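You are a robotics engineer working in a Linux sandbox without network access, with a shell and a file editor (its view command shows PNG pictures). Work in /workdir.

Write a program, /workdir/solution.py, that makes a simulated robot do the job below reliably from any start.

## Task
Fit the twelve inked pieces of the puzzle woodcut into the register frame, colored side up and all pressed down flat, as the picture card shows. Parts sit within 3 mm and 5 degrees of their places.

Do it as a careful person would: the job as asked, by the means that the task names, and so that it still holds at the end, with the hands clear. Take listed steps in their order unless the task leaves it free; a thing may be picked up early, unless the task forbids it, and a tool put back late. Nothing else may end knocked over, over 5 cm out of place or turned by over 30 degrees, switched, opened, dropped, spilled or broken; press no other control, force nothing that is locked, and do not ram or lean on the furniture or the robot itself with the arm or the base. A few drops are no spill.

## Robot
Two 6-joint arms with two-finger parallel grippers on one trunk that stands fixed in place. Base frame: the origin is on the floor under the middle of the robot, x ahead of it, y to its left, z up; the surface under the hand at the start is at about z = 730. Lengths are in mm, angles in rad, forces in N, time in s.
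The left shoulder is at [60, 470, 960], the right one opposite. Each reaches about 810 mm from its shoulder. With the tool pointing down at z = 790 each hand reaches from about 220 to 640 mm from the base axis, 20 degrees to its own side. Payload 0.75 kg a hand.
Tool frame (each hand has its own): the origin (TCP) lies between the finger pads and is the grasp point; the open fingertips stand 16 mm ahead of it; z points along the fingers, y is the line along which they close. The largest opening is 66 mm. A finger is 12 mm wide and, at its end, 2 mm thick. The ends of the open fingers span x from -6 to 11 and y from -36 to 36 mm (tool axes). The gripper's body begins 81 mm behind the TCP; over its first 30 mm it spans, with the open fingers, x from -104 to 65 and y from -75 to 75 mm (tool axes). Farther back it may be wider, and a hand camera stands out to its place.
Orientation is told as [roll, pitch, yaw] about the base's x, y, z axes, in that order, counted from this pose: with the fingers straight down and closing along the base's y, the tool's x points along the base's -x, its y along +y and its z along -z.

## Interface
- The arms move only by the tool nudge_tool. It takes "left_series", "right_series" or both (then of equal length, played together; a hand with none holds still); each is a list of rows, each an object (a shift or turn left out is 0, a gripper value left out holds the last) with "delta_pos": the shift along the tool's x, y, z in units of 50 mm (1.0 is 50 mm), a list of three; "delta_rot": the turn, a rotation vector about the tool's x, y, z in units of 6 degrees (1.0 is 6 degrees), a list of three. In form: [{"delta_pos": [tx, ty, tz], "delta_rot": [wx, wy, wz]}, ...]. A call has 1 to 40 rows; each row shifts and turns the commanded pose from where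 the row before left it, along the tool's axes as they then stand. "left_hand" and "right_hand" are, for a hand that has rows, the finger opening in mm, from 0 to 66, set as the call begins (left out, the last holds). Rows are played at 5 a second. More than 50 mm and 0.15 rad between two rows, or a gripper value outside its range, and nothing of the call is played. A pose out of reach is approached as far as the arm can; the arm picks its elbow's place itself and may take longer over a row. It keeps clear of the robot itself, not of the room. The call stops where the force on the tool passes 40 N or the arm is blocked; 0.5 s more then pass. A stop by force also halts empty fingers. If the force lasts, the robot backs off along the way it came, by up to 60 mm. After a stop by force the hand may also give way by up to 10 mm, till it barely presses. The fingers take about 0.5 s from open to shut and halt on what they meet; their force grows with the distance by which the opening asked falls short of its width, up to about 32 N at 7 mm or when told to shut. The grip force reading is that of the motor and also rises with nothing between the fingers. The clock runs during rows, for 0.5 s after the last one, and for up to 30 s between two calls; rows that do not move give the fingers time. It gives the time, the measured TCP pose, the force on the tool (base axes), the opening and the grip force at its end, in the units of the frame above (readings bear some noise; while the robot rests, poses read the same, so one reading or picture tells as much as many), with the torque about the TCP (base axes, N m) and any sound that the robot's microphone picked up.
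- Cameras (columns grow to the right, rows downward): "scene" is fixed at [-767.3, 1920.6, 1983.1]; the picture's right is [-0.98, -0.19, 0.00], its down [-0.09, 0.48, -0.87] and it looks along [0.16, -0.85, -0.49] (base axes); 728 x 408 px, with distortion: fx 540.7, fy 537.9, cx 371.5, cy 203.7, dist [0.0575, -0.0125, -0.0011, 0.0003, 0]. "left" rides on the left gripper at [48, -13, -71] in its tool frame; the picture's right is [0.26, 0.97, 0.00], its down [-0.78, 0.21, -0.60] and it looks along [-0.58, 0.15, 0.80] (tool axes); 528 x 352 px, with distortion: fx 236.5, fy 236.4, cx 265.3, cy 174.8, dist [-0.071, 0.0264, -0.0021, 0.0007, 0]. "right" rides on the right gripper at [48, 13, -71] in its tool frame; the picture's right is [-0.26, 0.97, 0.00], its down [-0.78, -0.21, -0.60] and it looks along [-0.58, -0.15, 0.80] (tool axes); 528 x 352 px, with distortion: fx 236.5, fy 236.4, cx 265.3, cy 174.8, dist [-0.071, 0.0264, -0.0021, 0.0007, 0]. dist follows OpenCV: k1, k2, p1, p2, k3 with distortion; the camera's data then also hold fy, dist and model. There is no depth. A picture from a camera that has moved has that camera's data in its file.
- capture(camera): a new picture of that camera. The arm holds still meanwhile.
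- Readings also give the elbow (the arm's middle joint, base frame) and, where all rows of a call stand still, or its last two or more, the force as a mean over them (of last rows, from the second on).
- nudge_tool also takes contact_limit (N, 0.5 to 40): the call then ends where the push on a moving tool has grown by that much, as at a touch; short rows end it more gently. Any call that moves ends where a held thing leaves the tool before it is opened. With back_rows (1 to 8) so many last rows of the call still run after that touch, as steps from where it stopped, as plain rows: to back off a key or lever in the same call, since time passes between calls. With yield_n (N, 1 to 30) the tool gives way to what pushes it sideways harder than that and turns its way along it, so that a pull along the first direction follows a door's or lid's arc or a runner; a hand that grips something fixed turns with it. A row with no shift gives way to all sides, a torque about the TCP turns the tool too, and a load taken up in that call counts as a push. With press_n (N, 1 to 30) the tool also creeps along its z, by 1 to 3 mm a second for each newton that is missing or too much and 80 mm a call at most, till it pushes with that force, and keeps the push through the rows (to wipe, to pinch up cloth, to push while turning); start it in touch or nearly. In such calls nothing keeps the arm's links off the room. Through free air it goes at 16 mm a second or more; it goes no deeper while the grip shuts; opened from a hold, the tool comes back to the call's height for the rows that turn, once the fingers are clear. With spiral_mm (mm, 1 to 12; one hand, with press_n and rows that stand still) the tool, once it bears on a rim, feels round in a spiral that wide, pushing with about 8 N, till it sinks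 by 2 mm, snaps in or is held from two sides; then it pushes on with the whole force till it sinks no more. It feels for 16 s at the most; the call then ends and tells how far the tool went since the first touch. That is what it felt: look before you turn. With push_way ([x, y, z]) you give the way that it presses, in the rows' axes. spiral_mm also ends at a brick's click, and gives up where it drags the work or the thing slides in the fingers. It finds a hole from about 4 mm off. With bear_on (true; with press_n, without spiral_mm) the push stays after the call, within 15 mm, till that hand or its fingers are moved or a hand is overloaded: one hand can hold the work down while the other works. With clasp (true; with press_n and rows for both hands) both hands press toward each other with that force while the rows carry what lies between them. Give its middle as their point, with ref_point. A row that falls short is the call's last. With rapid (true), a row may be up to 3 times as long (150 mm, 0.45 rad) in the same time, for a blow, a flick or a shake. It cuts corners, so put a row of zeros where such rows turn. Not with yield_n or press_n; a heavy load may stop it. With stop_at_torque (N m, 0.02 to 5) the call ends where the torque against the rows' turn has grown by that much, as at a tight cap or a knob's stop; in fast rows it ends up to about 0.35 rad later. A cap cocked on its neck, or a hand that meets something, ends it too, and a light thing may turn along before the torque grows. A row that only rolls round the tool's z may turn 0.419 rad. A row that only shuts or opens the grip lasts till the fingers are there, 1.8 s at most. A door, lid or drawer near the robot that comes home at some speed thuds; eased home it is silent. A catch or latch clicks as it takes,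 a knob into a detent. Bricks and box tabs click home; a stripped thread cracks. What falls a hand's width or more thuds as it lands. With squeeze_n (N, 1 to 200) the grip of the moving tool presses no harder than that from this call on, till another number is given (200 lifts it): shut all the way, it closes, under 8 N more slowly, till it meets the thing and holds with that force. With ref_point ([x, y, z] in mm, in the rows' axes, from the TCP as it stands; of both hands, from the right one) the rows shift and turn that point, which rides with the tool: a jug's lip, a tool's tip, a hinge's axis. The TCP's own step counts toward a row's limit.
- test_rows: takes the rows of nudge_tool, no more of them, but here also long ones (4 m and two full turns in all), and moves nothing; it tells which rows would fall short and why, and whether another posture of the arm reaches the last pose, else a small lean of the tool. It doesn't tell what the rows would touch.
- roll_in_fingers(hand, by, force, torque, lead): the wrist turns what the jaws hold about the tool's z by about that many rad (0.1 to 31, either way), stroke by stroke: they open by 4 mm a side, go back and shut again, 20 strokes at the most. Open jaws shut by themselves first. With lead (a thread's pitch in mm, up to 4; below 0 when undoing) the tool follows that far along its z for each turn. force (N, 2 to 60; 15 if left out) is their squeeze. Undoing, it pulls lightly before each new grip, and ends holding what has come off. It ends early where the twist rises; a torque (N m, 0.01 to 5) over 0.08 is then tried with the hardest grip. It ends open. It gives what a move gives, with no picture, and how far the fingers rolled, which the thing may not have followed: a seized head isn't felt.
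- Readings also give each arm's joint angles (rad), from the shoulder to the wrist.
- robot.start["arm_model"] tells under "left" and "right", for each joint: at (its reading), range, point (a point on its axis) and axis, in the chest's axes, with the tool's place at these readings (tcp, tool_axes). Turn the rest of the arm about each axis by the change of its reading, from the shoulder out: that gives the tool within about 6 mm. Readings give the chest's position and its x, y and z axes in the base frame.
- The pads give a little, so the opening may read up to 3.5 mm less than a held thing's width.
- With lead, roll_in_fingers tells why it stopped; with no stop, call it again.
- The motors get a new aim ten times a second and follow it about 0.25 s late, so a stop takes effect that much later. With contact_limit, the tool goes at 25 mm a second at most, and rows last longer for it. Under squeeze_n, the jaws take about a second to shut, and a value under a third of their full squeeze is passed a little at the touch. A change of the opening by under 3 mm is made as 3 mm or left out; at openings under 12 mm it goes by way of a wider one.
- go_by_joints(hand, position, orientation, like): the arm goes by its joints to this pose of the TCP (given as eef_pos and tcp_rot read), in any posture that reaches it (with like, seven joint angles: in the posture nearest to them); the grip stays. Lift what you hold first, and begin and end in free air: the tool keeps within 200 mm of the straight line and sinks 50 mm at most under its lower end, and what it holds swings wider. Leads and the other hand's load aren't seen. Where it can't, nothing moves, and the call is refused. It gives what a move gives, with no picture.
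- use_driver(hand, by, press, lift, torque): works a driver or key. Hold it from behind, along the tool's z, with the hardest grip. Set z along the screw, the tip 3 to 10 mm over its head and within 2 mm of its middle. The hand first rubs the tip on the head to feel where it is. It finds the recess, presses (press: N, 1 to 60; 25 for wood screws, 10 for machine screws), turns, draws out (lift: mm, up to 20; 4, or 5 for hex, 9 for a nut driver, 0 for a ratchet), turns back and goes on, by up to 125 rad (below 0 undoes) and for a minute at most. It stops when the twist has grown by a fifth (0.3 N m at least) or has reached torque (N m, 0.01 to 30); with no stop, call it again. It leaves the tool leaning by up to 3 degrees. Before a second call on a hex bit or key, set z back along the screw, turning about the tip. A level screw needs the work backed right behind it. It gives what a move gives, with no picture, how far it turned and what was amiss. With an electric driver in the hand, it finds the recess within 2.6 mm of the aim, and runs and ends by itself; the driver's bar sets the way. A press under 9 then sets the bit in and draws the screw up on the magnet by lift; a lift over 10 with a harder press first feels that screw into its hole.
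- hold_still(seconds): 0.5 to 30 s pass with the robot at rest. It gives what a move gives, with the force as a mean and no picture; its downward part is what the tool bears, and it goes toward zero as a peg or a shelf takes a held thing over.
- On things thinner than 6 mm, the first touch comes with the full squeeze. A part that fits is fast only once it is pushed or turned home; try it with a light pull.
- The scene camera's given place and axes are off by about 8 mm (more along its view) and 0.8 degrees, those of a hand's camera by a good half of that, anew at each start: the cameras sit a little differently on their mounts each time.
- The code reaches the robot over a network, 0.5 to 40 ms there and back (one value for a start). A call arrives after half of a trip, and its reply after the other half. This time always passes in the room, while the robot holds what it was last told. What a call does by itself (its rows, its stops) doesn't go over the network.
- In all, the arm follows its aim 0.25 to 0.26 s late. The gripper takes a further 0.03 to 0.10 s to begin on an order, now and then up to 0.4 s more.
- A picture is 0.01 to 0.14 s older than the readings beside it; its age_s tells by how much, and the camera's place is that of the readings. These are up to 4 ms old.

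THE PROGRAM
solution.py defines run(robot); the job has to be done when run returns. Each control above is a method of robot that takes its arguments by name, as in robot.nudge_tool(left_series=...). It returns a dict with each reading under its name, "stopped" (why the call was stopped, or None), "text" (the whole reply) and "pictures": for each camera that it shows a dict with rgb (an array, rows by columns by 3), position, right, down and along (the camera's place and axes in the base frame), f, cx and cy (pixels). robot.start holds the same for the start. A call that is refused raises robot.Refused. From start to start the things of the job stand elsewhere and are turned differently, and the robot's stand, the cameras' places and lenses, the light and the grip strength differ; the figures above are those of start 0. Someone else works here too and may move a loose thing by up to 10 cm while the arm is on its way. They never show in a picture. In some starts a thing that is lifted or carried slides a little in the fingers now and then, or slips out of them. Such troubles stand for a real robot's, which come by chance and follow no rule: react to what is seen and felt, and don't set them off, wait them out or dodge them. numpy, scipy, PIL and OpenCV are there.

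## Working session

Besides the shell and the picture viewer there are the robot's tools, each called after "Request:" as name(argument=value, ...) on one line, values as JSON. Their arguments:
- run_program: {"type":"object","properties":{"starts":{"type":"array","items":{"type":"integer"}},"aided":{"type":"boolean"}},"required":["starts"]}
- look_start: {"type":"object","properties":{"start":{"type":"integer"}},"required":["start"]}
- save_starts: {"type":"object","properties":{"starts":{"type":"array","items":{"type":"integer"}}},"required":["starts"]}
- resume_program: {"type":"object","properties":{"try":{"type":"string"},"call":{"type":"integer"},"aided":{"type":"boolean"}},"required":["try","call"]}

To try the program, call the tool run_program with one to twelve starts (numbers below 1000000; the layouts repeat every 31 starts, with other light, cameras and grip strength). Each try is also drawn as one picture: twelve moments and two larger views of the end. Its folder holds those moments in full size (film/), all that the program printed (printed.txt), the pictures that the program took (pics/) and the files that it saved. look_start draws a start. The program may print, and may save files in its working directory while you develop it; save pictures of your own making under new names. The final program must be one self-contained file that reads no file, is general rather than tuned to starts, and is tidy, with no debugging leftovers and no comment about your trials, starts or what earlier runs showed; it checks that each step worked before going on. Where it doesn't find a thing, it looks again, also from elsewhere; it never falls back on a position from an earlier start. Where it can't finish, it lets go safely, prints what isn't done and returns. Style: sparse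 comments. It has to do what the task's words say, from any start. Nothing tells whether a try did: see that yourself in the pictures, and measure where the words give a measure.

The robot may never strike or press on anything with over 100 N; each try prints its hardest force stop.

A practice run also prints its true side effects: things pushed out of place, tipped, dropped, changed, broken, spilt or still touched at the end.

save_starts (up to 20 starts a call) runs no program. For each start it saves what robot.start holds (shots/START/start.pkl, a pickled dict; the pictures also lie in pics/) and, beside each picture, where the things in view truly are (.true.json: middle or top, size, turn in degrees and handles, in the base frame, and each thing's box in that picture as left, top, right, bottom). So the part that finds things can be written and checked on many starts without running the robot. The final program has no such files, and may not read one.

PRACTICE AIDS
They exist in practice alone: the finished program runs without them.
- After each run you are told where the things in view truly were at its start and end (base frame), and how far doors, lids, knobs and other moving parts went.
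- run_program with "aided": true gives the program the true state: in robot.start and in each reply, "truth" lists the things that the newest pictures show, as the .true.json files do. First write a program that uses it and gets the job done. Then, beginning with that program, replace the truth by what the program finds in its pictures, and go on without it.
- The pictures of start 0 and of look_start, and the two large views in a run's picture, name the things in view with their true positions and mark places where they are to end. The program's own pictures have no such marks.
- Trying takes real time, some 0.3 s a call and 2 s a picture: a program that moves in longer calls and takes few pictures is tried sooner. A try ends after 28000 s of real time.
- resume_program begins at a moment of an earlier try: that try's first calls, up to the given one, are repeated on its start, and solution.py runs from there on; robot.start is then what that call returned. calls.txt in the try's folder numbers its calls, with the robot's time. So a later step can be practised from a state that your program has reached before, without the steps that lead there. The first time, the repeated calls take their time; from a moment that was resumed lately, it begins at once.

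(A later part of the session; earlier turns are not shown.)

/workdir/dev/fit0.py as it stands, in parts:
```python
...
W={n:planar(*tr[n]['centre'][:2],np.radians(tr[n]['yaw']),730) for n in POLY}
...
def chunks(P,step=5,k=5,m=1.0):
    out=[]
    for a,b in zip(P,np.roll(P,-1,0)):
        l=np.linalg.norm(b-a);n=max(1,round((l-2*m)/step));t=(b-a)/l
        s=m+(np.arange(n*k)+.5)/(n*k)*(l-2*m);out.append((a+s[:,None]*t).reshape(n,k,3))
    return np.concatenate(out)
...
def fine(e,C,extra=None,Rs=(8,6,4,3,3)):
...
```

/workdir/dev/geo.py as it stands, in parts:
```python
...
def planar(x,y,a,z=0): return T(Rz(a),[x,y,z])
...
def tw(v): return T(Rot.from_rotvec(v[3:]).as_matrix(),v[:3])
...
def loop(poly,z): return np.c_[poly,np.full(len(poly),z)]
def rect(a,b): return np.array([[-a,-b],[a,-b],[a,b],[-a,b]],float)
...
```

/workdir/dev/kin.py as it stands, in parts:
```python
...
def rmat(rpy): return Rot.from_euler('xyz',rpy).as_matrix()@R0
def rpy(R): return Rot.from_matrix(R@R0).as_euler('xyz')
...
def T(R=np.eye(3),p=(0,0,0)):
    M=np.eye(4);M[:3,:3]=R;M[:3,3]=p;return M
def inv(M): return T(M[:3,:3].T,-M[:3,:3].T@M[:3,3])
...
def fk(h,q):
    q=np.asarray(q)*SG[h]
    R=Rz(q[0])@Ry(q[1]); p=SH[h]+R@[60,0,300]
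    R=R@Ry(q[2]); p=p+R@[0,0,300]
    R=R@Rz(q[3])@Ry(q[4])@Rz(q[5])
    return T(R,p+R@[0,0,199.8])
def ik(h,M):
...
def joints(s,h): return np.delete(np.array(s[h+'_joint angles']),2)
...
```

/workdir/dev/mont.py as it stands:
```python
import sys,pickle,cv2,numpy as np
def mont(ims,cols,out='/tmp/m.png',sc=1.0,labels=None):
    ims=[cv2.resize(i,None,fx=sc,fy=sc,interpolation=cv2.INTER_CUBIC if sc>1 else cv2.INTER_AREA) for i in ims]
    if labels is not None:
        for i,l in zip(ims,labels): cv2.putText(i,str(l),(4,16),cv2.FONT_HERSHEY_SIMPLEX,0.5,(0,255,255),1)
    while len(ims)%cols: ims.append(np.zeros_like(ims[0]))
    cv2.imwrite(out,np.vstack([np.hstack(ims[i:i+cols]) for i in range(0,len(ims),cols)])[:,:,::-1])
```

View /tmp/m.png

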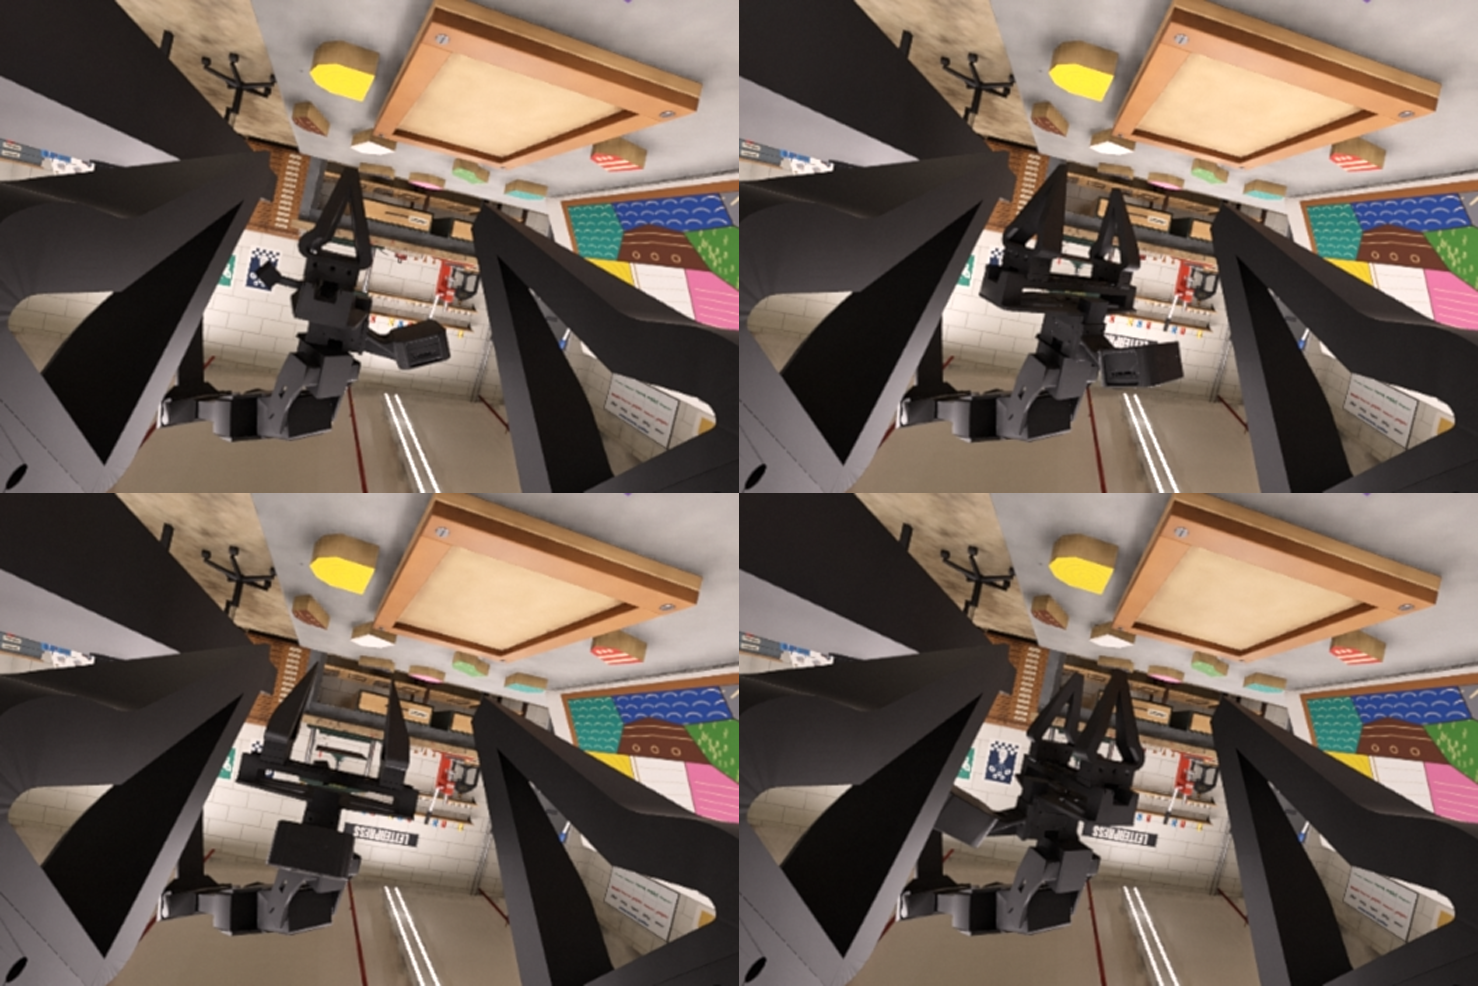

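```bash
cd /workdir; cat > dev/fric_an.py <<'E'
import sys; sys.path.insert(0,'dev')
from fit0 import *
np.set_printoptions(precision=1,suppress=True,linewidth=190)
F,PP=pickle.load(open('dev/W0.pkl','rb'))
for n in PP: W[n]=planar(*PP[n],730)
def extra(C):
    M=planar(*F[:3],730);rail=chunks(loop(rect(F[3]+9,F[4]+9),F[7]))[:,2]
    return [('in',M,chunks(loop(rect(F[3],F[4])[::-1],F[7]),8,m=3),rail),('out',M,chunks(loop(rect(F[5],F[6]),F[7]),8,m=3),rail)]
E=[e for e in pickle.load(open(sys.argv[1]+'/log.pkl','rb')) if e['kind']=='pic' and e['tag']=='fr']
h='right';dq=np.radians([1.02,0.16,-0.37,-2.3,-0.06,-1.36]);MT=tw(np.array([5.03,-0.8,-6.54,-0.15,-0.44,-1.35])*[1,1,1,.0175,.0175,.0175])@tw(np.array([48.25,10.62,-72.11,0,0,0]))
CM=T(np.array([[-.2562,-.7755,-.577],[.9666,-.2057,-.1527],[0,-.5969,.8023]]));u,_,v=np.linalg.svd(CM[:3,:3]);MT=MT@T(u@v)
q0=ik(h,E[0]['cmd']);out=[]
for e in E:
    q=joints(e['s'],h);C,_,r,n=fine(e,fk(h,q+dq)@MT,extra,(5,3,3,3))
    M=C@inv(MT);qt=ik(h,M)-dq;qc=ik(h,e['cmd'])
    out.append((qc,q,qt,M))
b=np.mean([o[2]-o[1] for o in out],0)
for qc,q,qt,M in out: print((qc-q0)*1e3,'err',(qt-b-qc)*1e3,'true-read',(qt-b-q)*1e3)
print(np.std([o[2]-o[1] for o in out],0)*1e3)
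E
python3 dev/fric_an.py runs/005_start0
```

```text
[0. 0. 0. 0. 0. 0.] err [ 3.1  7.7 -3.3 -2.   6.2  0.5] true-read [ 0.1 -0.  -0.5 -0.   2.7 -0.5]
[-12.   0.   0.   0.   0.   0.] err [ 3.1  7.7  1.1 -2.6 -1.2  1.5] true-read [ 0.  -0.   0.9 -0.6  0.3  0.4]
[-6. -0.  0. -0.  0.  0.] err [-3.   7.5  4.3  3.1 -0.6 -0.3] true-read [-0.1 -0.1  0.1  0.1 -1.2  0.6]
[ 0.  0. -0. -0.  0.  0.] err [-2.4  8.3  3.9  0.6  2.8  0.8] true-read [-0.4  0.6 -0.3  0.6 -0.8 -0.3]
[ 3. -0.  0. -0.  0.  0.] err [-2.5  9.   4.1  0.4  4.   3.3] true-read [-0.6 -0.7 -0.1  0.4  0.5  0.2]
[ 6. -0.  0. -0.  0.  0.] err [-5.6  9.3  4.2  0.3  3.8 -1. ] true-read [-0.6 -0.3  0.   0.3  0.3  0. ]
[ 9. -0.  0.  0.  0.  0.] err [-5.  10.2  4.4  0.1  4.7 -0.8] true-read [-1.   0.6  0.2  0.1 -0.8  0.1]
[12.  0. -0.  0.  0.  0.] err [-2.4 10.   4.6 -0.8  3.2 -1.5] true-read [-0.4  0.3  0.4 -0.8 -0.3 -0.6]
[ 6. -0.  0. -0.  0.  0.] err [ 2.6 10.   4.5  0.2  4.5 -4.4] true-read [ 0.6 -1.7  0.3  0.2 -1.1 -1.4]
[ 0.  0. -0. -0.  0.  0.] err [ 1.7 10.3  5.7 -1.3  5.1 -3.2] true-read [ 0.7 -1.4  1.5 -1.3 -2.4 -0.3]
[-3.  0. -0.  0.  0.  0.] err [ 4.5 10.6  4.9 -2.1  4.6  2.4] true-read [ 0.5 -1.1  0.7 -0.1 -1.  -0.7]
[-6. -0.  0. -0.  0.  0.] err [ 3.6 11.1  3.5 -1.7  6.2  2.5] true-read [-0.5 -0.5 -0.7  0.3  0.7 -0.5]
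[-9.  0. -0.  0.  0.  0.] err [ 4.1 11.2  3.1 -0.5  6.1  0.7] true-read [-0.9 -0.4 -1.1  1.5  0.5 -0.4]
[-12.   0.   0.   0.   0.   0.] err [ 5.3 11.   4.  -2.2  1.8  4.5] true-read [-0.7 -0.7 -0.2 -0.2 -0.8  0.5]
[ 0.  0. -0. -0.  0.  0.] err [-3.3 11.2  3.1 -1.2  4.1  3.1] true-read [-1.3 -0.4 -1.1  0.8  1.6 -0.9]
[  0. -40.   0.   0.  -0.   0.] err [-2.5 40.2  3.8 -1.7  3.2 -2.4] true-read [-0.5 -0.4 -0.4 -1.7 -0.3  0.6]
[ -0. -20.   0.  -0.   0.   0.] err [-2.1 19.9  4.5  0.3 -0.8 -2.2] true-read [-0.1 -0.7  0.3 -1.7 -1.3  0.7]
[ 0.  0. -0. -0.  0.  0.] err [-2.3  9.4  4.1  0.7  4.1 -1. ] true-read [-0.3 -0.3 -0.1  0.7  0.6 -0. ]
[ 0. 10. -0.  0.  0.  0.] err [-2.2  7.8  4.3  0.6 -0.8 -0.7] true-read [-0.3 -1.8  0.1  0.6 -3.4  0.3]
[ 0. 20. -0. -0.  0.  0.] err [-2.3  6.1  4.1  0.8  0.7 -0.8] true-read [-0.3  0.5 -0.1  0.8  0.1  0.2]
[ 0. 30. -0. -0.  0.  0.] err [-1.9  6.6  4.1 -0.2 -0.7  0.4] true-read [ 0.1  0.9 -0.1 -0.2  0.8 -0.6]
[ 0. 40. -0. -0.  0.  0.] err [-2.   7.6  3.6  0.6 -0.3  0.7] true-read [-0.1 -0.1 -0.6  0.6  1.2 -0.3]
[ 0. 20. -0. -0.  0.  0.] err [-1.  28.4  3.8 -0.1 -0.7  3.8] true-read [-0.   0.7 -0.4 -0.1  0.7 -0.2]
[ 0.  0. -0. -0.  0.  0.] err [-0.9 40.   3.4 -0.2  4.6 -0.9] true-read [ 0.1  4.3 -0.8 -0.2  4.1  0. ]
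[  0. -10.  -0.  -0.   0.   0.] err [-1.  38.8  3.4  0.5  3.  -1.2] true-read [-0.1  0.2 -0.8 -1.5  0.5 -0.2]
[ -0. -20.   0.  -0.   0.   0.] err [-1.1 41.2  3.9 -1.5  5.1  2.4] true-read [-0.1 -0.5 -0.3  0.5  1.5 -0.6]
[  0. -30.   0.   0.   0.   0.] err [-1.4 36.9  4.   0.2  4.2  1.5] true-read [-0.4  1.2 -0.2  0.2  0.6 -1.5]
[  0. -40.   0.   0.  -0.   0.] err [-0.7 39.   5.4 -4.1  2.5  6.6] true-read [ 0.2  0.4  1.2 -1.1 -1.1  2.5]
[ 0.  0. -0. -0.  0.  0.] err [-0.9  6.8  4.3  1.9 -1.9 -1.7] true-read [ 0.   1.1  0.1 -0.1 -0.4  1.3]
[  0.   0. -40.  -0.  -0.   0.] err [-0.7 10.2 10.1  1.2  2.3 -0.9] true-read [ 0.3  0.6  0.9 -1.8 -0.3  2. ]
[  0.   0. -20.   0.  -0.   0.] err [-0.6 10.1 -7.   1.2  3.7 -1.1] true-read [ 0.4  0.4  0.8 -1.8  0.1  1.8]
[ 0.  0. -0. -0.  0.  0.] err [-0.7 10.1 -7.2 -1.1  3.6  1.8] true-read [ 0.2  0.5  1.6 -1.1  0.1  0.8]
[ 0.  0. 10.  0.  0.  0.] err [-0.8  9.7  1.  -0.6 -1.   1.2] true-read [ 0.1  0.1  1.8 -0.6 -1.5  0.1]
[ 0.  0. 20. -0.  0.  0.] err [-0.9  9.7 -6.7 -0.3  2.2  0.6] true-read [ 0.   0.1  1.1 -0.3 -1.3 -0.5]
[ 0. -0. 30. -0.  0.  0.] err [-1.2  9.7 -4.8  0.7  1.8 -0.3] true-read [-0.2  0.  -0.   0.7 -0.8 -1.4]
[ 0.  0. 40. -0. -0.  0.] err [-0.2 10.2 -0.6 -1.2 -0.8  1.8] true-read [ 0.7  0.6  0.2 -1.2  0.7  0.8]
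[ 0.  0. 20. -0.  0.  0.] err [-0.9  9.7 10.7  1.7  1.4  0.3] true-read [ 0.1  0.   0.5 -0.3 -1.1 -0.8]
[ 0.  0. -0. -0.  0.  0.] err [-0.6  9.8 15.9  0.8 -0.3  1.3] true-read [ 0.4  0.1  1.7 -1.2 -0.8  0.2]
[  0.   0. -10.   0.   0.   0.] err [-1.  10.3  9.3  1.6  3.8  1.3] true-read [-0.   0.7  1.1 -0.4  0.3  0.2]
[  0.   0. -20.   0.  -0.   0.] err [-0.7 10.  12.7  0.8  0.7  1.3] true-read [ 0.2  0.4  1.5 -1.2 -1.8  0.2]
[  0.   0. -30.  -0.   0.   0.] err [-0.8 10.2 12.2  0.9  1.   1.2] true-read [ 0.2  0.6  3.  -1.1 -1.5  0.2]
[  0.   0. -40.  -0.  -0.   0.] err [-0.4 10.3 14.5  0.1  2.   2.6] true-read [ 0.5  0.6  0.3 -1.9 -0.5  1.5]
[ 0.  0. -0. -0.  0.  0.] err [-0.9 10.6 -0.4  1.7  1.6  2. ] true-read [ 0.   1.  -0.6 -0.3  1.   0.9]
[  0.   0.   0. -30.  -0.   0.] err [-0.9 10.3  0.8 -0.3  0.1  3.5] true-read [ 0.1  0.6  0.6 -0.3 -0.5  0.4]
[  0.   0.  -0. -15.   0.   0.] err [-1.2 10.4  0.2 -0.1  4.1 -3.2] true-read [-0.2  0.8 -0.   0.9  0.5 -0.3]
[ 0.  0. -0. -0.  0.  0.] err [-0.8 10.1  1.2 -2.   3.1 -2.7] true-read [ 0.1  0.4  1.  -0.  -0.4  0.3]
[ 0.   0.   0.   7.5 -0.  -0. ] err [-1.4 10.2  3.6 -0.6 -2.1 -3.4] true-read [-0.5  0.5 -0.6  1.9  1.4 -0.4]
[ 0.  0. -0. 15.  0.  0.] err [-0.9 10.1  4.1 -3.7  6.7  0.4] true-read [ 0.1  0.5 -0.1 -0.7 -0.8 -0.6]
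[ 0.   0.   0.  22.5 -0.  -0. ] err [-0.7  9.7  5.3 -3.4  5.5 -1.6] true-read [ 0.2  0.1  1.1 -1.9 -2.   1.4]
[ 0.  0.  0. 30. -0. -0.] err [-1.1  9.7  5.2 -1.8  5.8 -1.3] true-read [-0.1  0.   1.   0.2 -1.8 -0.4]
[ 0.  0. -0. 15.  0.  0.] err [-0.5 10.3  4.  -2.7  2.2  1.9] true-read [ 0.5  0.6 -0.2 -1.7 -0.4  0.9]
[ 0.  0. -0. -0.  0.  0.] err [-1.1 11.4  3.5  4.1  2.7  0.2] true-read [-0.1 -0.3 -0.7  1.1  0.2 -0.8]
[ 0.   0.   0.  -7.5 -0.   0. ] err [-0.7 11.4  3.8  1.9  2.9 -0.5] true-read [ 0.2 -0.3 -0.4 -0.6  0.3  0.4]
[  0.   0.  -0. -15.   0.   0.] err [-1.  11.5  3.4  9.9  3.2 -3.3] true-read [-0.  -0.2 -0.8 -0.1  0.7 -0.4]
[  0.    0.    0.  -22.5  -0.    0. ] err [-0.9 11.2  4.   8.3  2.9 -5.3] true-read [ 0.  -0.5 -0.2 -0.2  0.3 -1.4]
[  0.   0.   0. -30.  -0.  -0.] err [-0.7 11.5  3.4  5.6  4.1 -1.2] true-read [ 0.3 -0.1 -0.8 -0.4  1.6 -0.3]
[ 0.  0. -0. -0.  0. -0.] err [-0.7 11.2  4.3 -3.1  0.6 -2.9] true-read [ 0.2 -0.5  0.1 -0.1  0.   0. ]
[  0.   0.   0.  -0. -40.  -0.] err [-0.6 11.3  4.1 -2.1  1.7 -3.1] true-read [ 0.4 -0.3 -0.1 -0.1 -0.8  0.8]
[  0.   0.   0.  -0. -20.  -0.] err [-0.9 11.3  3.9 -1.3 -7.5 -3.8] true-read [ 0.  -0.3 -0.3  0.7 -0.   0.2]
[ 0.  0. -0. -0.  0. -0.] err [-0.7 11.4  3.8 -1.5 -1.3 -3.5] true-read [ 0.3 -0.3 -0.4  0.5  0.2 -0.5]
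[ 0.  0.  0.  0. 10. -0.] err [-0.8 11.1  4.4 -1.4  4.2 -3.4] true-read [ 0.2 -0.5  0.2  0.6 -0.4 -0.4]
[ 0.  0.  0.  0. 20. -0.] err [-0.8 11.3  3.9 -1.2 -5.3 -3.6] true-read [ 0.1 -0.4 -0.3  0.8  0.2 -0.6]
[ 0.  0. -0.  0. 30. -0.] err [-0.7 11.5  3.5 -1.4 -2.9 -3.2] true-read [ 0.3 -0.2 -0.7  0.6  0.5 -0.3]
[ 0.  0. -0.  0. 40. -0.] err [-0.9 11.6  3.  -0.7  0.9 -4. ] true-read [ 0.1 -0.1 -1.2  1.3  0.3 -1.1]
[ 0.  0.  0.  0. 20. -0.] err [-0.6 11.6  3.3 -1.1  8.3 -3.5] true-read [ 0.4 -0.1 -0.9 -1.1 -0.3 -0.5]
[ 0.  0. -0. -0.  0. -0.] err [-1.  11.3  3.7  0.1 -0.2 -4.2] true-read [-0.1 -0.3 -0.5  0.1  1.2 -1.2]
[  0.   0.   0.  -0. -10.  -0.] err [-0.6 11.1  4.5  0.8  3.1 -4.3] true-read [ 0.4 -0.5  0.3 -1.2 -0.4 -0.4]
[  0.   0.   0.  -0. -20.   0.] err [-1.3 11.6  3.1  4.6  9.  -6.9] true-read [-0.3 -0.1 -1.1  1.6  0.4 -0.9]
[  0.   0.   0.  -0. -30.  -0.] err [-0.6 11.3  4.2  2.6  3.6 -5.2] true-read [ 0.4 -0.4  0.  -0.4 -0.9  0.8]
[  0.   0.   0.  -0. -40.  -0.] err [-0.6 11.4  4.1  2.6 -0.6 -5.5] true-read [ 0.4 -0.2 -0.1 -0.4 -1.2  0.5]
[ 0.  0. -0.  0.  0. -0.] err [-1.1 11.7  2.9  1.4 -3.  -4.1] true-read [-0.1  0.1 -1.3  1.4  1.5 -0.1]
[  0.   0.  -0.  -0.   0. -30.] err [-0.6 11.   5.1 -0.2 -5.5  2. ] true-read [ 0.3 -0.7  0.9 -0.2 -1.1  1. ]
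[  0.   0.  -0.  -0.   0. -15.] err [-1.2 11.7  3.1  1.4 -3.1 -8.3] true-read [-0.2  0.  -1.2  1.4  1.3  0.7]
[ 0.  0. -0. -0.  0. -0.] err [-0.9 11.5  3.4  0.9 -3.6 -9.7] true-read [ 0.  -0.1 -0.8  0.9  0.9  0.3]
[ 0.   0.  -0.  -0.   0.   7.5] err [-0.9 11.2  4.3  0.7 -4.6 -8.4] true-read [ 0.  -0.4  0.1  0.7 -0.1  0.1]
[ 0.  0. -0. -0.  0. 15.] err [-0.6 11.5  3.8  0.2 -4.  -5.2] true-read [ 0.3 -0.2 -0.4  0.2  0.4 -0.2]
[ 0.   0.  -0.  -0.   0.  22.5] err [-0.8 11.2  4.3  0.5 -4.7 -8.4] true-read [ 0.2 -0.4  0.1  0.5 -0.2 -0.9]
[ 0.  0. -0. -0.  0. 30.] err [-1.2 11.3  4.   1.5 -4.2 -7.9] true-read [-0.2 -0.4 -0.2  1.5  0.3 -2. ]
[ 0.  0. -0. -0.  0. 15.] err [-0.8 11.1  4.9  0.3 -5.3  0.4] true-read [ 0.2 -0.6  0.7  0.3 -0.8  0.4]
[ 0.  0. -0. -0.  0. -0.] err [-0.8 11.5  3.8  0.6 -4.  -0.6] true-read [ 0.1 -0.2 -0.4  0.6  0.5  0.4]
[ 0.   0.  -0.  -0.   0.  -7.5] err [-0.9 11.5  3.5  0.7 -3.7 -0.7] true-read [ 0.1 -0.1 -0.7  0.7  0.8 -0.2]
[  0.   0.  -0.  -0.   0. -15.] err [-1.3 11.6  3.1  1.9 -3.2 -1.9] true-read [-0.4 -0.1 -1.1  1.9  1.3  0. ]
[  0.    0.   -0.   -0.    0.  -22.5] err [-1.2 11.6  3.3  1.5 -3.4 -1.1] true-read [-0.2 -0.1 -0.9  1.5  1.1  0.4]
[  0.   0.  -0.  -0.   0. -30.] err [-0.9 11.7  3.2  0.7 -2.6 -1.4] true-read [ 0.1  0.1 -1.   0.7  0.9  0.6]
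[ 0.  0. -0. -0.  0. -0.] err [ -1.1  11.4   3.7   1.3  -2.2 -11.1] true-read [-0.1 -0.2 -0.5  1.3  1.3 -0.2]
[0.4 0.7 0.8 0.9 1.1 0.8]
```

```bash
cd /workdir; cat > dev/fric_an2.py <<'E'
import sys; sys.path.insert(0,'dev')
from kin import *
from scipy.optimize import minimize
np.set_printoptions(precision=1,suppress=True,linewidth=190)
E=[e for e in pickle.load(open('runs/005_start0/log.pkl','rb')) if e['kind']=='pic' and e['tag']=='fr']
h='right'
Q=np.array([joints(e['s'],h) for e in E])
def fitplay(c,q):
    best=(9,0,0)
    for lo in np.arange(-.02,.02,.0005):
        for d in np.arange(0,.04,.0005):
            pr=np.clip(q[:-1],c[1:]+lo,c[1:]+lo+d);r=np.sqrt(np.mean((pr-q[1:])**2))
            if r<best[0]: best=(r,lo,lo+d)
    return np.array(best)*1e3
def rnd(x,s): return x if s==0 else np.round(x/s)*s
for ps in (0,.5,1,2):
    for name,f in [('none',lambda R:R),('rpy.01',lambda R:rmat(rnd(rpy(R),.01))),('rpy.005',lambda R:rmat(rnd(rpy(R),.005))),('deg.5',lambda R:rmat(rnd(rpy(R),np.radians(.5)))),('quat.01',lambda R:Rot.from_quat(rnd(Rot.from_matrix(R).as_quat(),.01)).as_matrix())]:
        C=np.array([ik(h,T(f(e['cmd'][:3,:3]),rnd(e['cmd'][:3,3],ps))) for e in E])
        r=np.array([fitplay(C[:,j],Q[:,j]) for j in range(6)])
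        print(ps,name,r[:,0],r[:,1],r[:,2])
E
python3 dev/fric_an2.py
```

```text
0 none [0.6 0.9 1.4 1.7 2.7 2. ] [-3.   8.  -4.5 -1.5 -3.  -8. ] [ 3.5 38.5 11.   4.   4.5  0.5]
0 rpy.01 [0.6 1.  1.6 2.5 3.2 2.8] [ -3.    7.5  -4.5  -4.5  -3.  -10.5] [ 3.5 38.  12.5  5.5  5.   2.5]
0 rpy.005 [0.6 0.8 1.6 1.5 2.7 2.2] [-3.   8.  -4.5 -1.5 -4.  -9. ] [ 3.5 38.5 11.   5.   4.5  0.5]
0 deg.5 [0.6 0.8 1.6 1.6 2.8 2.7] [-3.   7.5 -3.5 -2.  -4.  -8.5] [ 3.5 38.5 10.5  5.   6.   0.5]
0 quat.01 [0.7 2.  2.7 3.2 4.8 3.7] [ -4.    5.   -7.5  -6.5 -10.  -11.5] [ 3.5 39.  14.5 10.5 13.5  6.5]
0.5 none [0.6 0.9 1.4 1.7 2.8 1.9] [-3.   7.5 -4.5 -1.5 -3.  -8. ] [ 3.5 38.5 10.5  4.   4.5  0.5]
0.5 rpy.01 [0.6 1.  1.6 2.5 3.3 2.8] [ -3.    7.5  -5.   -4.5  -3.  -10.5] [ 3.5 38.  12.   5.5  5.   2.5]
0.5 rpy.005 [0.6 0.9 1.6 1.5 2.7 2.2] [-3.   8.  -4.5 -1.5 -3.5 -9. ] [ 3.5 38.5 10.5  5.   4.5  0.5]
0.5 deg.5 [0.6 0.9 1.6 1.6 2.9 2.7] [-3.   7.  -4.  -2.  -4.  -8.5] [ 3.5 38.5 10.5  5.   6.   0.5]
0.5 quat.01 [0.7 1.9 2.7 3.2 4.7 3.7] [ -4.    5.5  -8.   -6.5  -9.5 -11.5] [ 3.5 39.  14.5 10.5 13.5  6.5]
1 none [0.5 1.  1.4 1.7 2.6 2. ] [-2.5  7.5 -4.  -1.5 -3.5 -8. ] [ 3.5 39.5 11.5  4.   5.   0.5]
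1 rpy.01 [0.6 1.1 1.6 2.5 3.1 2.9] [ -3.    7.   -4.5  -4.5  -3.5 -10.5] [ 3.5 38.5 13.   5.5  5.5  2.5]
1 rpy.005 [0.5 0.9 1.6 1.5 2.7 2.2] [-2.5  7.5 -4.  -1.5 -4.  -9. ] [ 3.5 39.  11.5  5.   5.   1. ]
1 deg.5 [0.5 0.9 1.6 1.6 2.7 2.6] [-3.   7.  -3.  -2.  -3.5 -8.5] [ 3.5 39.5 11.5  5.   6.5  0.5]
1 quat.01 [0.7 2.  2.6 3.2 4.7 3.7] [ -3.5   5.5  -7.5  -6.5 -10.5 -12. ] [ 3.5 41.  15.  10.5 14.   6.5]
2 none [0.8 1.6 1.9 1.7 2.9 2. ] [-3.5  8.  -4.  -1.5 -3.  -8. ] [ 4.5 37.5 11.5  4.   4.5  1. ]
2 rpy.01 [0.8 1.7 1.8 2.5 3.7 2.9] [ -3.5   7.   -4.5  -4.5  -3.  -10.5] [ 4.5 36.5 13.   5.5  5.   3. ]
2 rpy.005 [0.8 1.5 2.2 1.5 2.8 2.1] [-3.5  8.  -4.  -1.5 -3.5 -9. ] [ 4.5 37.  11.   5.   5.   1. ]
2 deg.5 [0.8 1.4 2.  1.6 3.  2.6] [-3.5  7.5 -3.  -2.5 -3.5 -8.5] [ 4.5 37.5 11.   5.   6.   0.5]
2 quat.01 [0.9 2.4 2.9 3.2 4.9 3.7] [ -4.    4.   -9.   -6.5 -10.  -11.5] [ 4.5 40.  17.  10.5 13.5  6.5]
```

```bash
cd /workdir; ls; ls dev runs shots | head -80; cat dev/kin.py; cat dev/geo.py
```

```text
dev
pics
runs
shots
solution.py
start0
dev:
Cs0.pkl
Cs1.pkl
W0.pkl
ba0.py
card.png
card.py
card2.py
cardH.pkl
cardU.pkl
fit0.py
fric.py
fric_an.py
fric_an2.py
geo.py
kfit.py
kin.py
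mont.py
pred_left.pkl
pred_right.pkl
survey.py

runs:
002_start1
003_start0
004_start0
005_start0

shots:
0
1
10
11
12
13
14
15
16
17
18
19
2
3
4
5
6
7
8
9
import numpy as np, time, pickle
from scipy.spatial.transform import Rotation as Rot
R0=np.diag([-1.,1,-1])
def rmat(rpy): return Rot.from_euler('xyz',rpy).as_matrix()@R0
def rpy(R): return Rot.from_matrix(R@R0).as_euler('xyz')
def Rx(a): c,s=np.cos(a),np.sin(a); return np.array([[1,0,0],[0,c,-s],[0,s,c]])
def Ry(a): c,s=np.cos(a),np.sin(a); return np.array([[c,0,s],[0,1,0],[-s,0,c]])
def Rz(a): c,s=np.cos(a),np.sin(a); return np.array([[c,-s,0],[s,c,0],[0,0,1]])
def T(R=np.eye(3),p=(0,0,0)):
    M=np.eye(4);M[:3,:3]=R;M[:3,3]=p;return M
def inv(M): return T(M[:3,:3].T,-M[:3,:3].T@M[:3,3])
SH={'left':np.array([60,470,960.]),'right':np.array([60,-470,960.])}
SG={'left':np.array([-1,1,1,-1,1,-1.]),'right':np.ones(6)}
LO=np.array([-3.054,-1.815,0.035,-3.054,-1.8326,-3.054]);HI=np.array([3.054,1.2217,3.1067,3.054,2.199,3.054])
def fk(h,q):
    q=np.asarray(q)*SG[h]
    R=Rz(q[0])@Ry(q[1]); p=SH[h]+R@[60,0,300]
    R=R@Ry(q[2]); p=p+R@[0,0,300]
    R=R@Rz(q[3])@Ry(q[4])@Rz(q[5])
    return T(R,p+R@[0,0,199.8])
def ik(h,M):
    w=M[:3,3]-M[:3,2]*199.8-SH[h]
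    q1=np.arctan2(w[1],w[0]); r=np.hypot(w[0],w[1]); d=np.linalg.norm(w); a=np.hypot(60,300); b=300
    c=(d*d-a*a-b*b)/(2*a*b)
    if abs(c)>1: return None
    e=np.arccos(c); o=np.arctan2(60,300)
    q2=np.arctan2(r,w[2])-np.arctan2(b*np.sin(e),a+b*np.cos(e))-o; q3=e+o
    W=(Rz(q1)@Ry(q2+q3)).T@M[:3,:3]
    q=np.array([q1,q2,q3,np.arctan2(W[1,2],W[0,2]),np.arccos(np.clip(W[2,2],-1,1)),np.arctan2(W[2,1],-W[2,0])])
    return q*SG[h]
def ok(q,m=0.03): return q is not None and np.all(q>LO+m) and np.all(q<HI-m)
def joints(s,h): return np.delete(np.array(s[h+'_joint angles']),2)
def pose(s,h): return T(rmat(s[h+'_tcp_rot']),s[h+'_eef_pos'])
def row(A,B):
    D=inv(A)@B
    return {'delta_pos':[float(x) for x in D[:3,3]/50],'delta_rot':[float(x) for x in Rot.from_matrix(D[:3,:3]).as_rotvec()/np.radians(6)]}
def line(A,B,step=40,ang=0.13):
    rv=Rot.from_matrix(A[:3,:3].T@B[:3,:3]).as_rotvec()
    n=int(max(1,np.ceil(np.linalg.norm(B[:3,3]-A[:3,3])/step),np.ceil(np.linalg.norm(rv)/ang)))
    return [T(A[:3,:3]@Rot.from_rotvec(rv*i/n).as_matrix(),A[:3,3]+(B[:3,3]-A[:3,3])*i/n) for i in range(1,n+1)]
def jline(h,qa,qb,step=40,ang=0.13):
    for n in range(1,200):
        P=[fk(h,qa+(qb-qa)*i/n) for i in range(n+1)]
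        if all(np.linalg.norm(a[:3,3]-b[:3,3])<step and Rot.from_matrix(a[:3,:3].T@b[:3,:3]).magnitude()<ang for a,b in zip(P,P[1:])): return P[1:]
class Bot:
    def __init__(b,robot):
        b.r=robot; b.s=robot.start; b.cmd={h:pose(b.s,h) for h in SH}; b.log=[]
    def play(b,h,P,tail=0,**k):
        rows=[];A=b.cmd[h]
        for B in P: rows.append(row(A,B));A=B
        rows+=[{'delta_pos':[0,0,0]}]*tail
        for i in range(0,len(rows),40):
            b.s=b.r.nudge_tool(**{h+'_series':rows[i:i+40]},**k)
        b.cmd[h]=A
        b.s.pop('truth',None)
        b.log.append(dict(kind='move',h=h,cmd=A,s=b.s))
        if b.s['stopped'] or 'reach' in b.s['text']: print('!!',b.s['stopped'],[l for l in b.s['text'].split('\n') if 'reach' in l])
    def go(b,h,M,**k): b.play(h,line(b.cmd[h],M),**k)
    def jgo(b,h,M,**k): b.play(h,jline(h,ik(h,b.cmd[h]),ik(h,M)),**k)
    def cap(b,h,tag=''):
        r=b.r.capture(camera=h)
        b.log.append(dict(kind='pic',h=h,cmd=b.cmd.get(h),s=b.s,pic=r['pictures'][h],truth=r.get('truth'),tag=tag))
        return r['pictures'][h]
    def save(b): pickle.dump(b.log,open('log.pkl','wb'))
CAMT={'left':np.array([48,-13,-71.]),'right':np.array([48,13,-71.])}
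import numpy as np, cv2, pickle
from kin import *
OUT=dict(
 grey=[(0,0),(56,0),(52,20),(32,34),(0,38)],
 blue=[(56,0),(130,0),(124,24),(102,18),(80,24),(52,20)],
 teal=[(130,0),(180,0),(180,50),(138,50),(124,24)],
 green=[(0,38),(32,34),(52,20),(80,24),(68,50),(50,66),(18,66),(0,72)],
 brown=[(80,24),(102,18),(124,24),(138,50),(68,50)],
 yellow=[(126,50),(180,50),(180,80),(170,93),(153,99),(136,93),(126,80)],
 white=[(84,50),(126,50),(126,104),(102,114),(84,88)],
 pink=[(50,66),(68,50),(84,50),(84,88),(68,104),(46,110)],
 red=[(18,66),(50,66),(46,110),(34,122),(22,110)],
 black=[(0,72),(18,66),(22,110),(34,122),(34,135),(0,135)],
 purple=[(34,135),(34,122),(46,110),(68,104),(84,88),(102,114),(108,135)],
 orange=[(108,135),(102,114),(126,104),(126,80),(136,93),(153,99),(170,93),(180,80),(180,135)])
def inset(p,d):
    p=np.array(p,float);t=np.roll(p,-1,0)-p;t/=np.linalg.norm(t,axis=1)[:,None];n=np.c_[-t[:,1],t[:,0]];m=np.roll(n,1,0)
    return p+d*(n+m)/(1+(n*m).sum(1))[:,None]
POLY={};HOME={}
for n,p in OUT.items():
    q=inset(p,0.5);c=(q.min(0)+q.max(0))/2;POLY[n]=q-c;HOME[n]=c-[90,67.5]
def planar(x,y,a,z=0): return T(Rz(a),[x,y,z])
def campose(p):
    R=np.c_[p['right'],p['down'],p['along']];u,_,v=np.linalg.svd(R);return T(u@v,p['position'])
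def xf(M,P): return P@M[:3,:3].T+M[:3,3]
def proj(p,Pc):
    z=np.maximum(Pc[...,2],1);x=Pc[...,0]/z;y=Pc[...,1]/z;k1,k2,p1,p2,_=p['dist'];r=np.minimum(x*x+y*y,4);g=1+k1*r+k2*r*r
    return np.stack([p['f']*(x*g+2*p1*x*y+p2*(r+2*x*x))+p['cx'],p['fy']*(y*g+p1*(r+2*y*y)+2*p2*x*y)+p['cy']],-1)
def samp(img,uv):
    s=uv.shape[:-1];u=uv.reshape(-1,2).astype(np.float32);n=len(u);u=np.pad(u,((0,-n%256),(0,0))).reshape(-1,256,2)
    o=cv2.remap(img,u,None,cv2.INTER_LINEAR,borderMode=cv2.BORDER_CONSTANT)
    return o.reshape((-1,)+img.shape[2:])[:n].reshape(s+img.shape[2:])
def tw(v): return T(Rot.from_rotvec(v[3:]).as_matrix(),v[:3])
def untw(M): return np.r_[M[:3,3],Rot.from_matrix(M[:3,:3]).as_rotvec()]
def inside(poly,pts):
    a=poly;b=np.roll(poly,-1,0);x=pts[...,0,None];y=pts[...,1,None]
    with np.errstate(all='ignore'): return (((a[:,1]>y)!=(b[:,1]>y))&(x<a[:,0]+(y-a[:,1])*(b[:,0]-a[:,0])/(b[:,1]-a[:,1]))).sum(-1)%2==1
def loop(poly,z): return np.c_[poly,np.full(len(poly),z)]
def rect(a,b): return np.array([[-a,-b],[a,-b],[a,b],[-a,b]],float)
def draw(img,p,M,P,col=(0,255,0),sc=1):
    Q=np.concatenate([np.linspace(a,b,12) for a,b in zip(P,np.roll(P,-1,0))]);Q=xf(M,Q)
    if Q[:,2].min()<5: return
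    cv2.polylines(img,[np.int32(((proj(p,Q)+.5)*sc-.5)*16)],True,col,1,cv2.LINE_AA,4)
if __name__=='__main__':
    for n,p in POLY.items(): print(n,np.ptp(p,axis=0).round(2),HOME[n].round(1))
```

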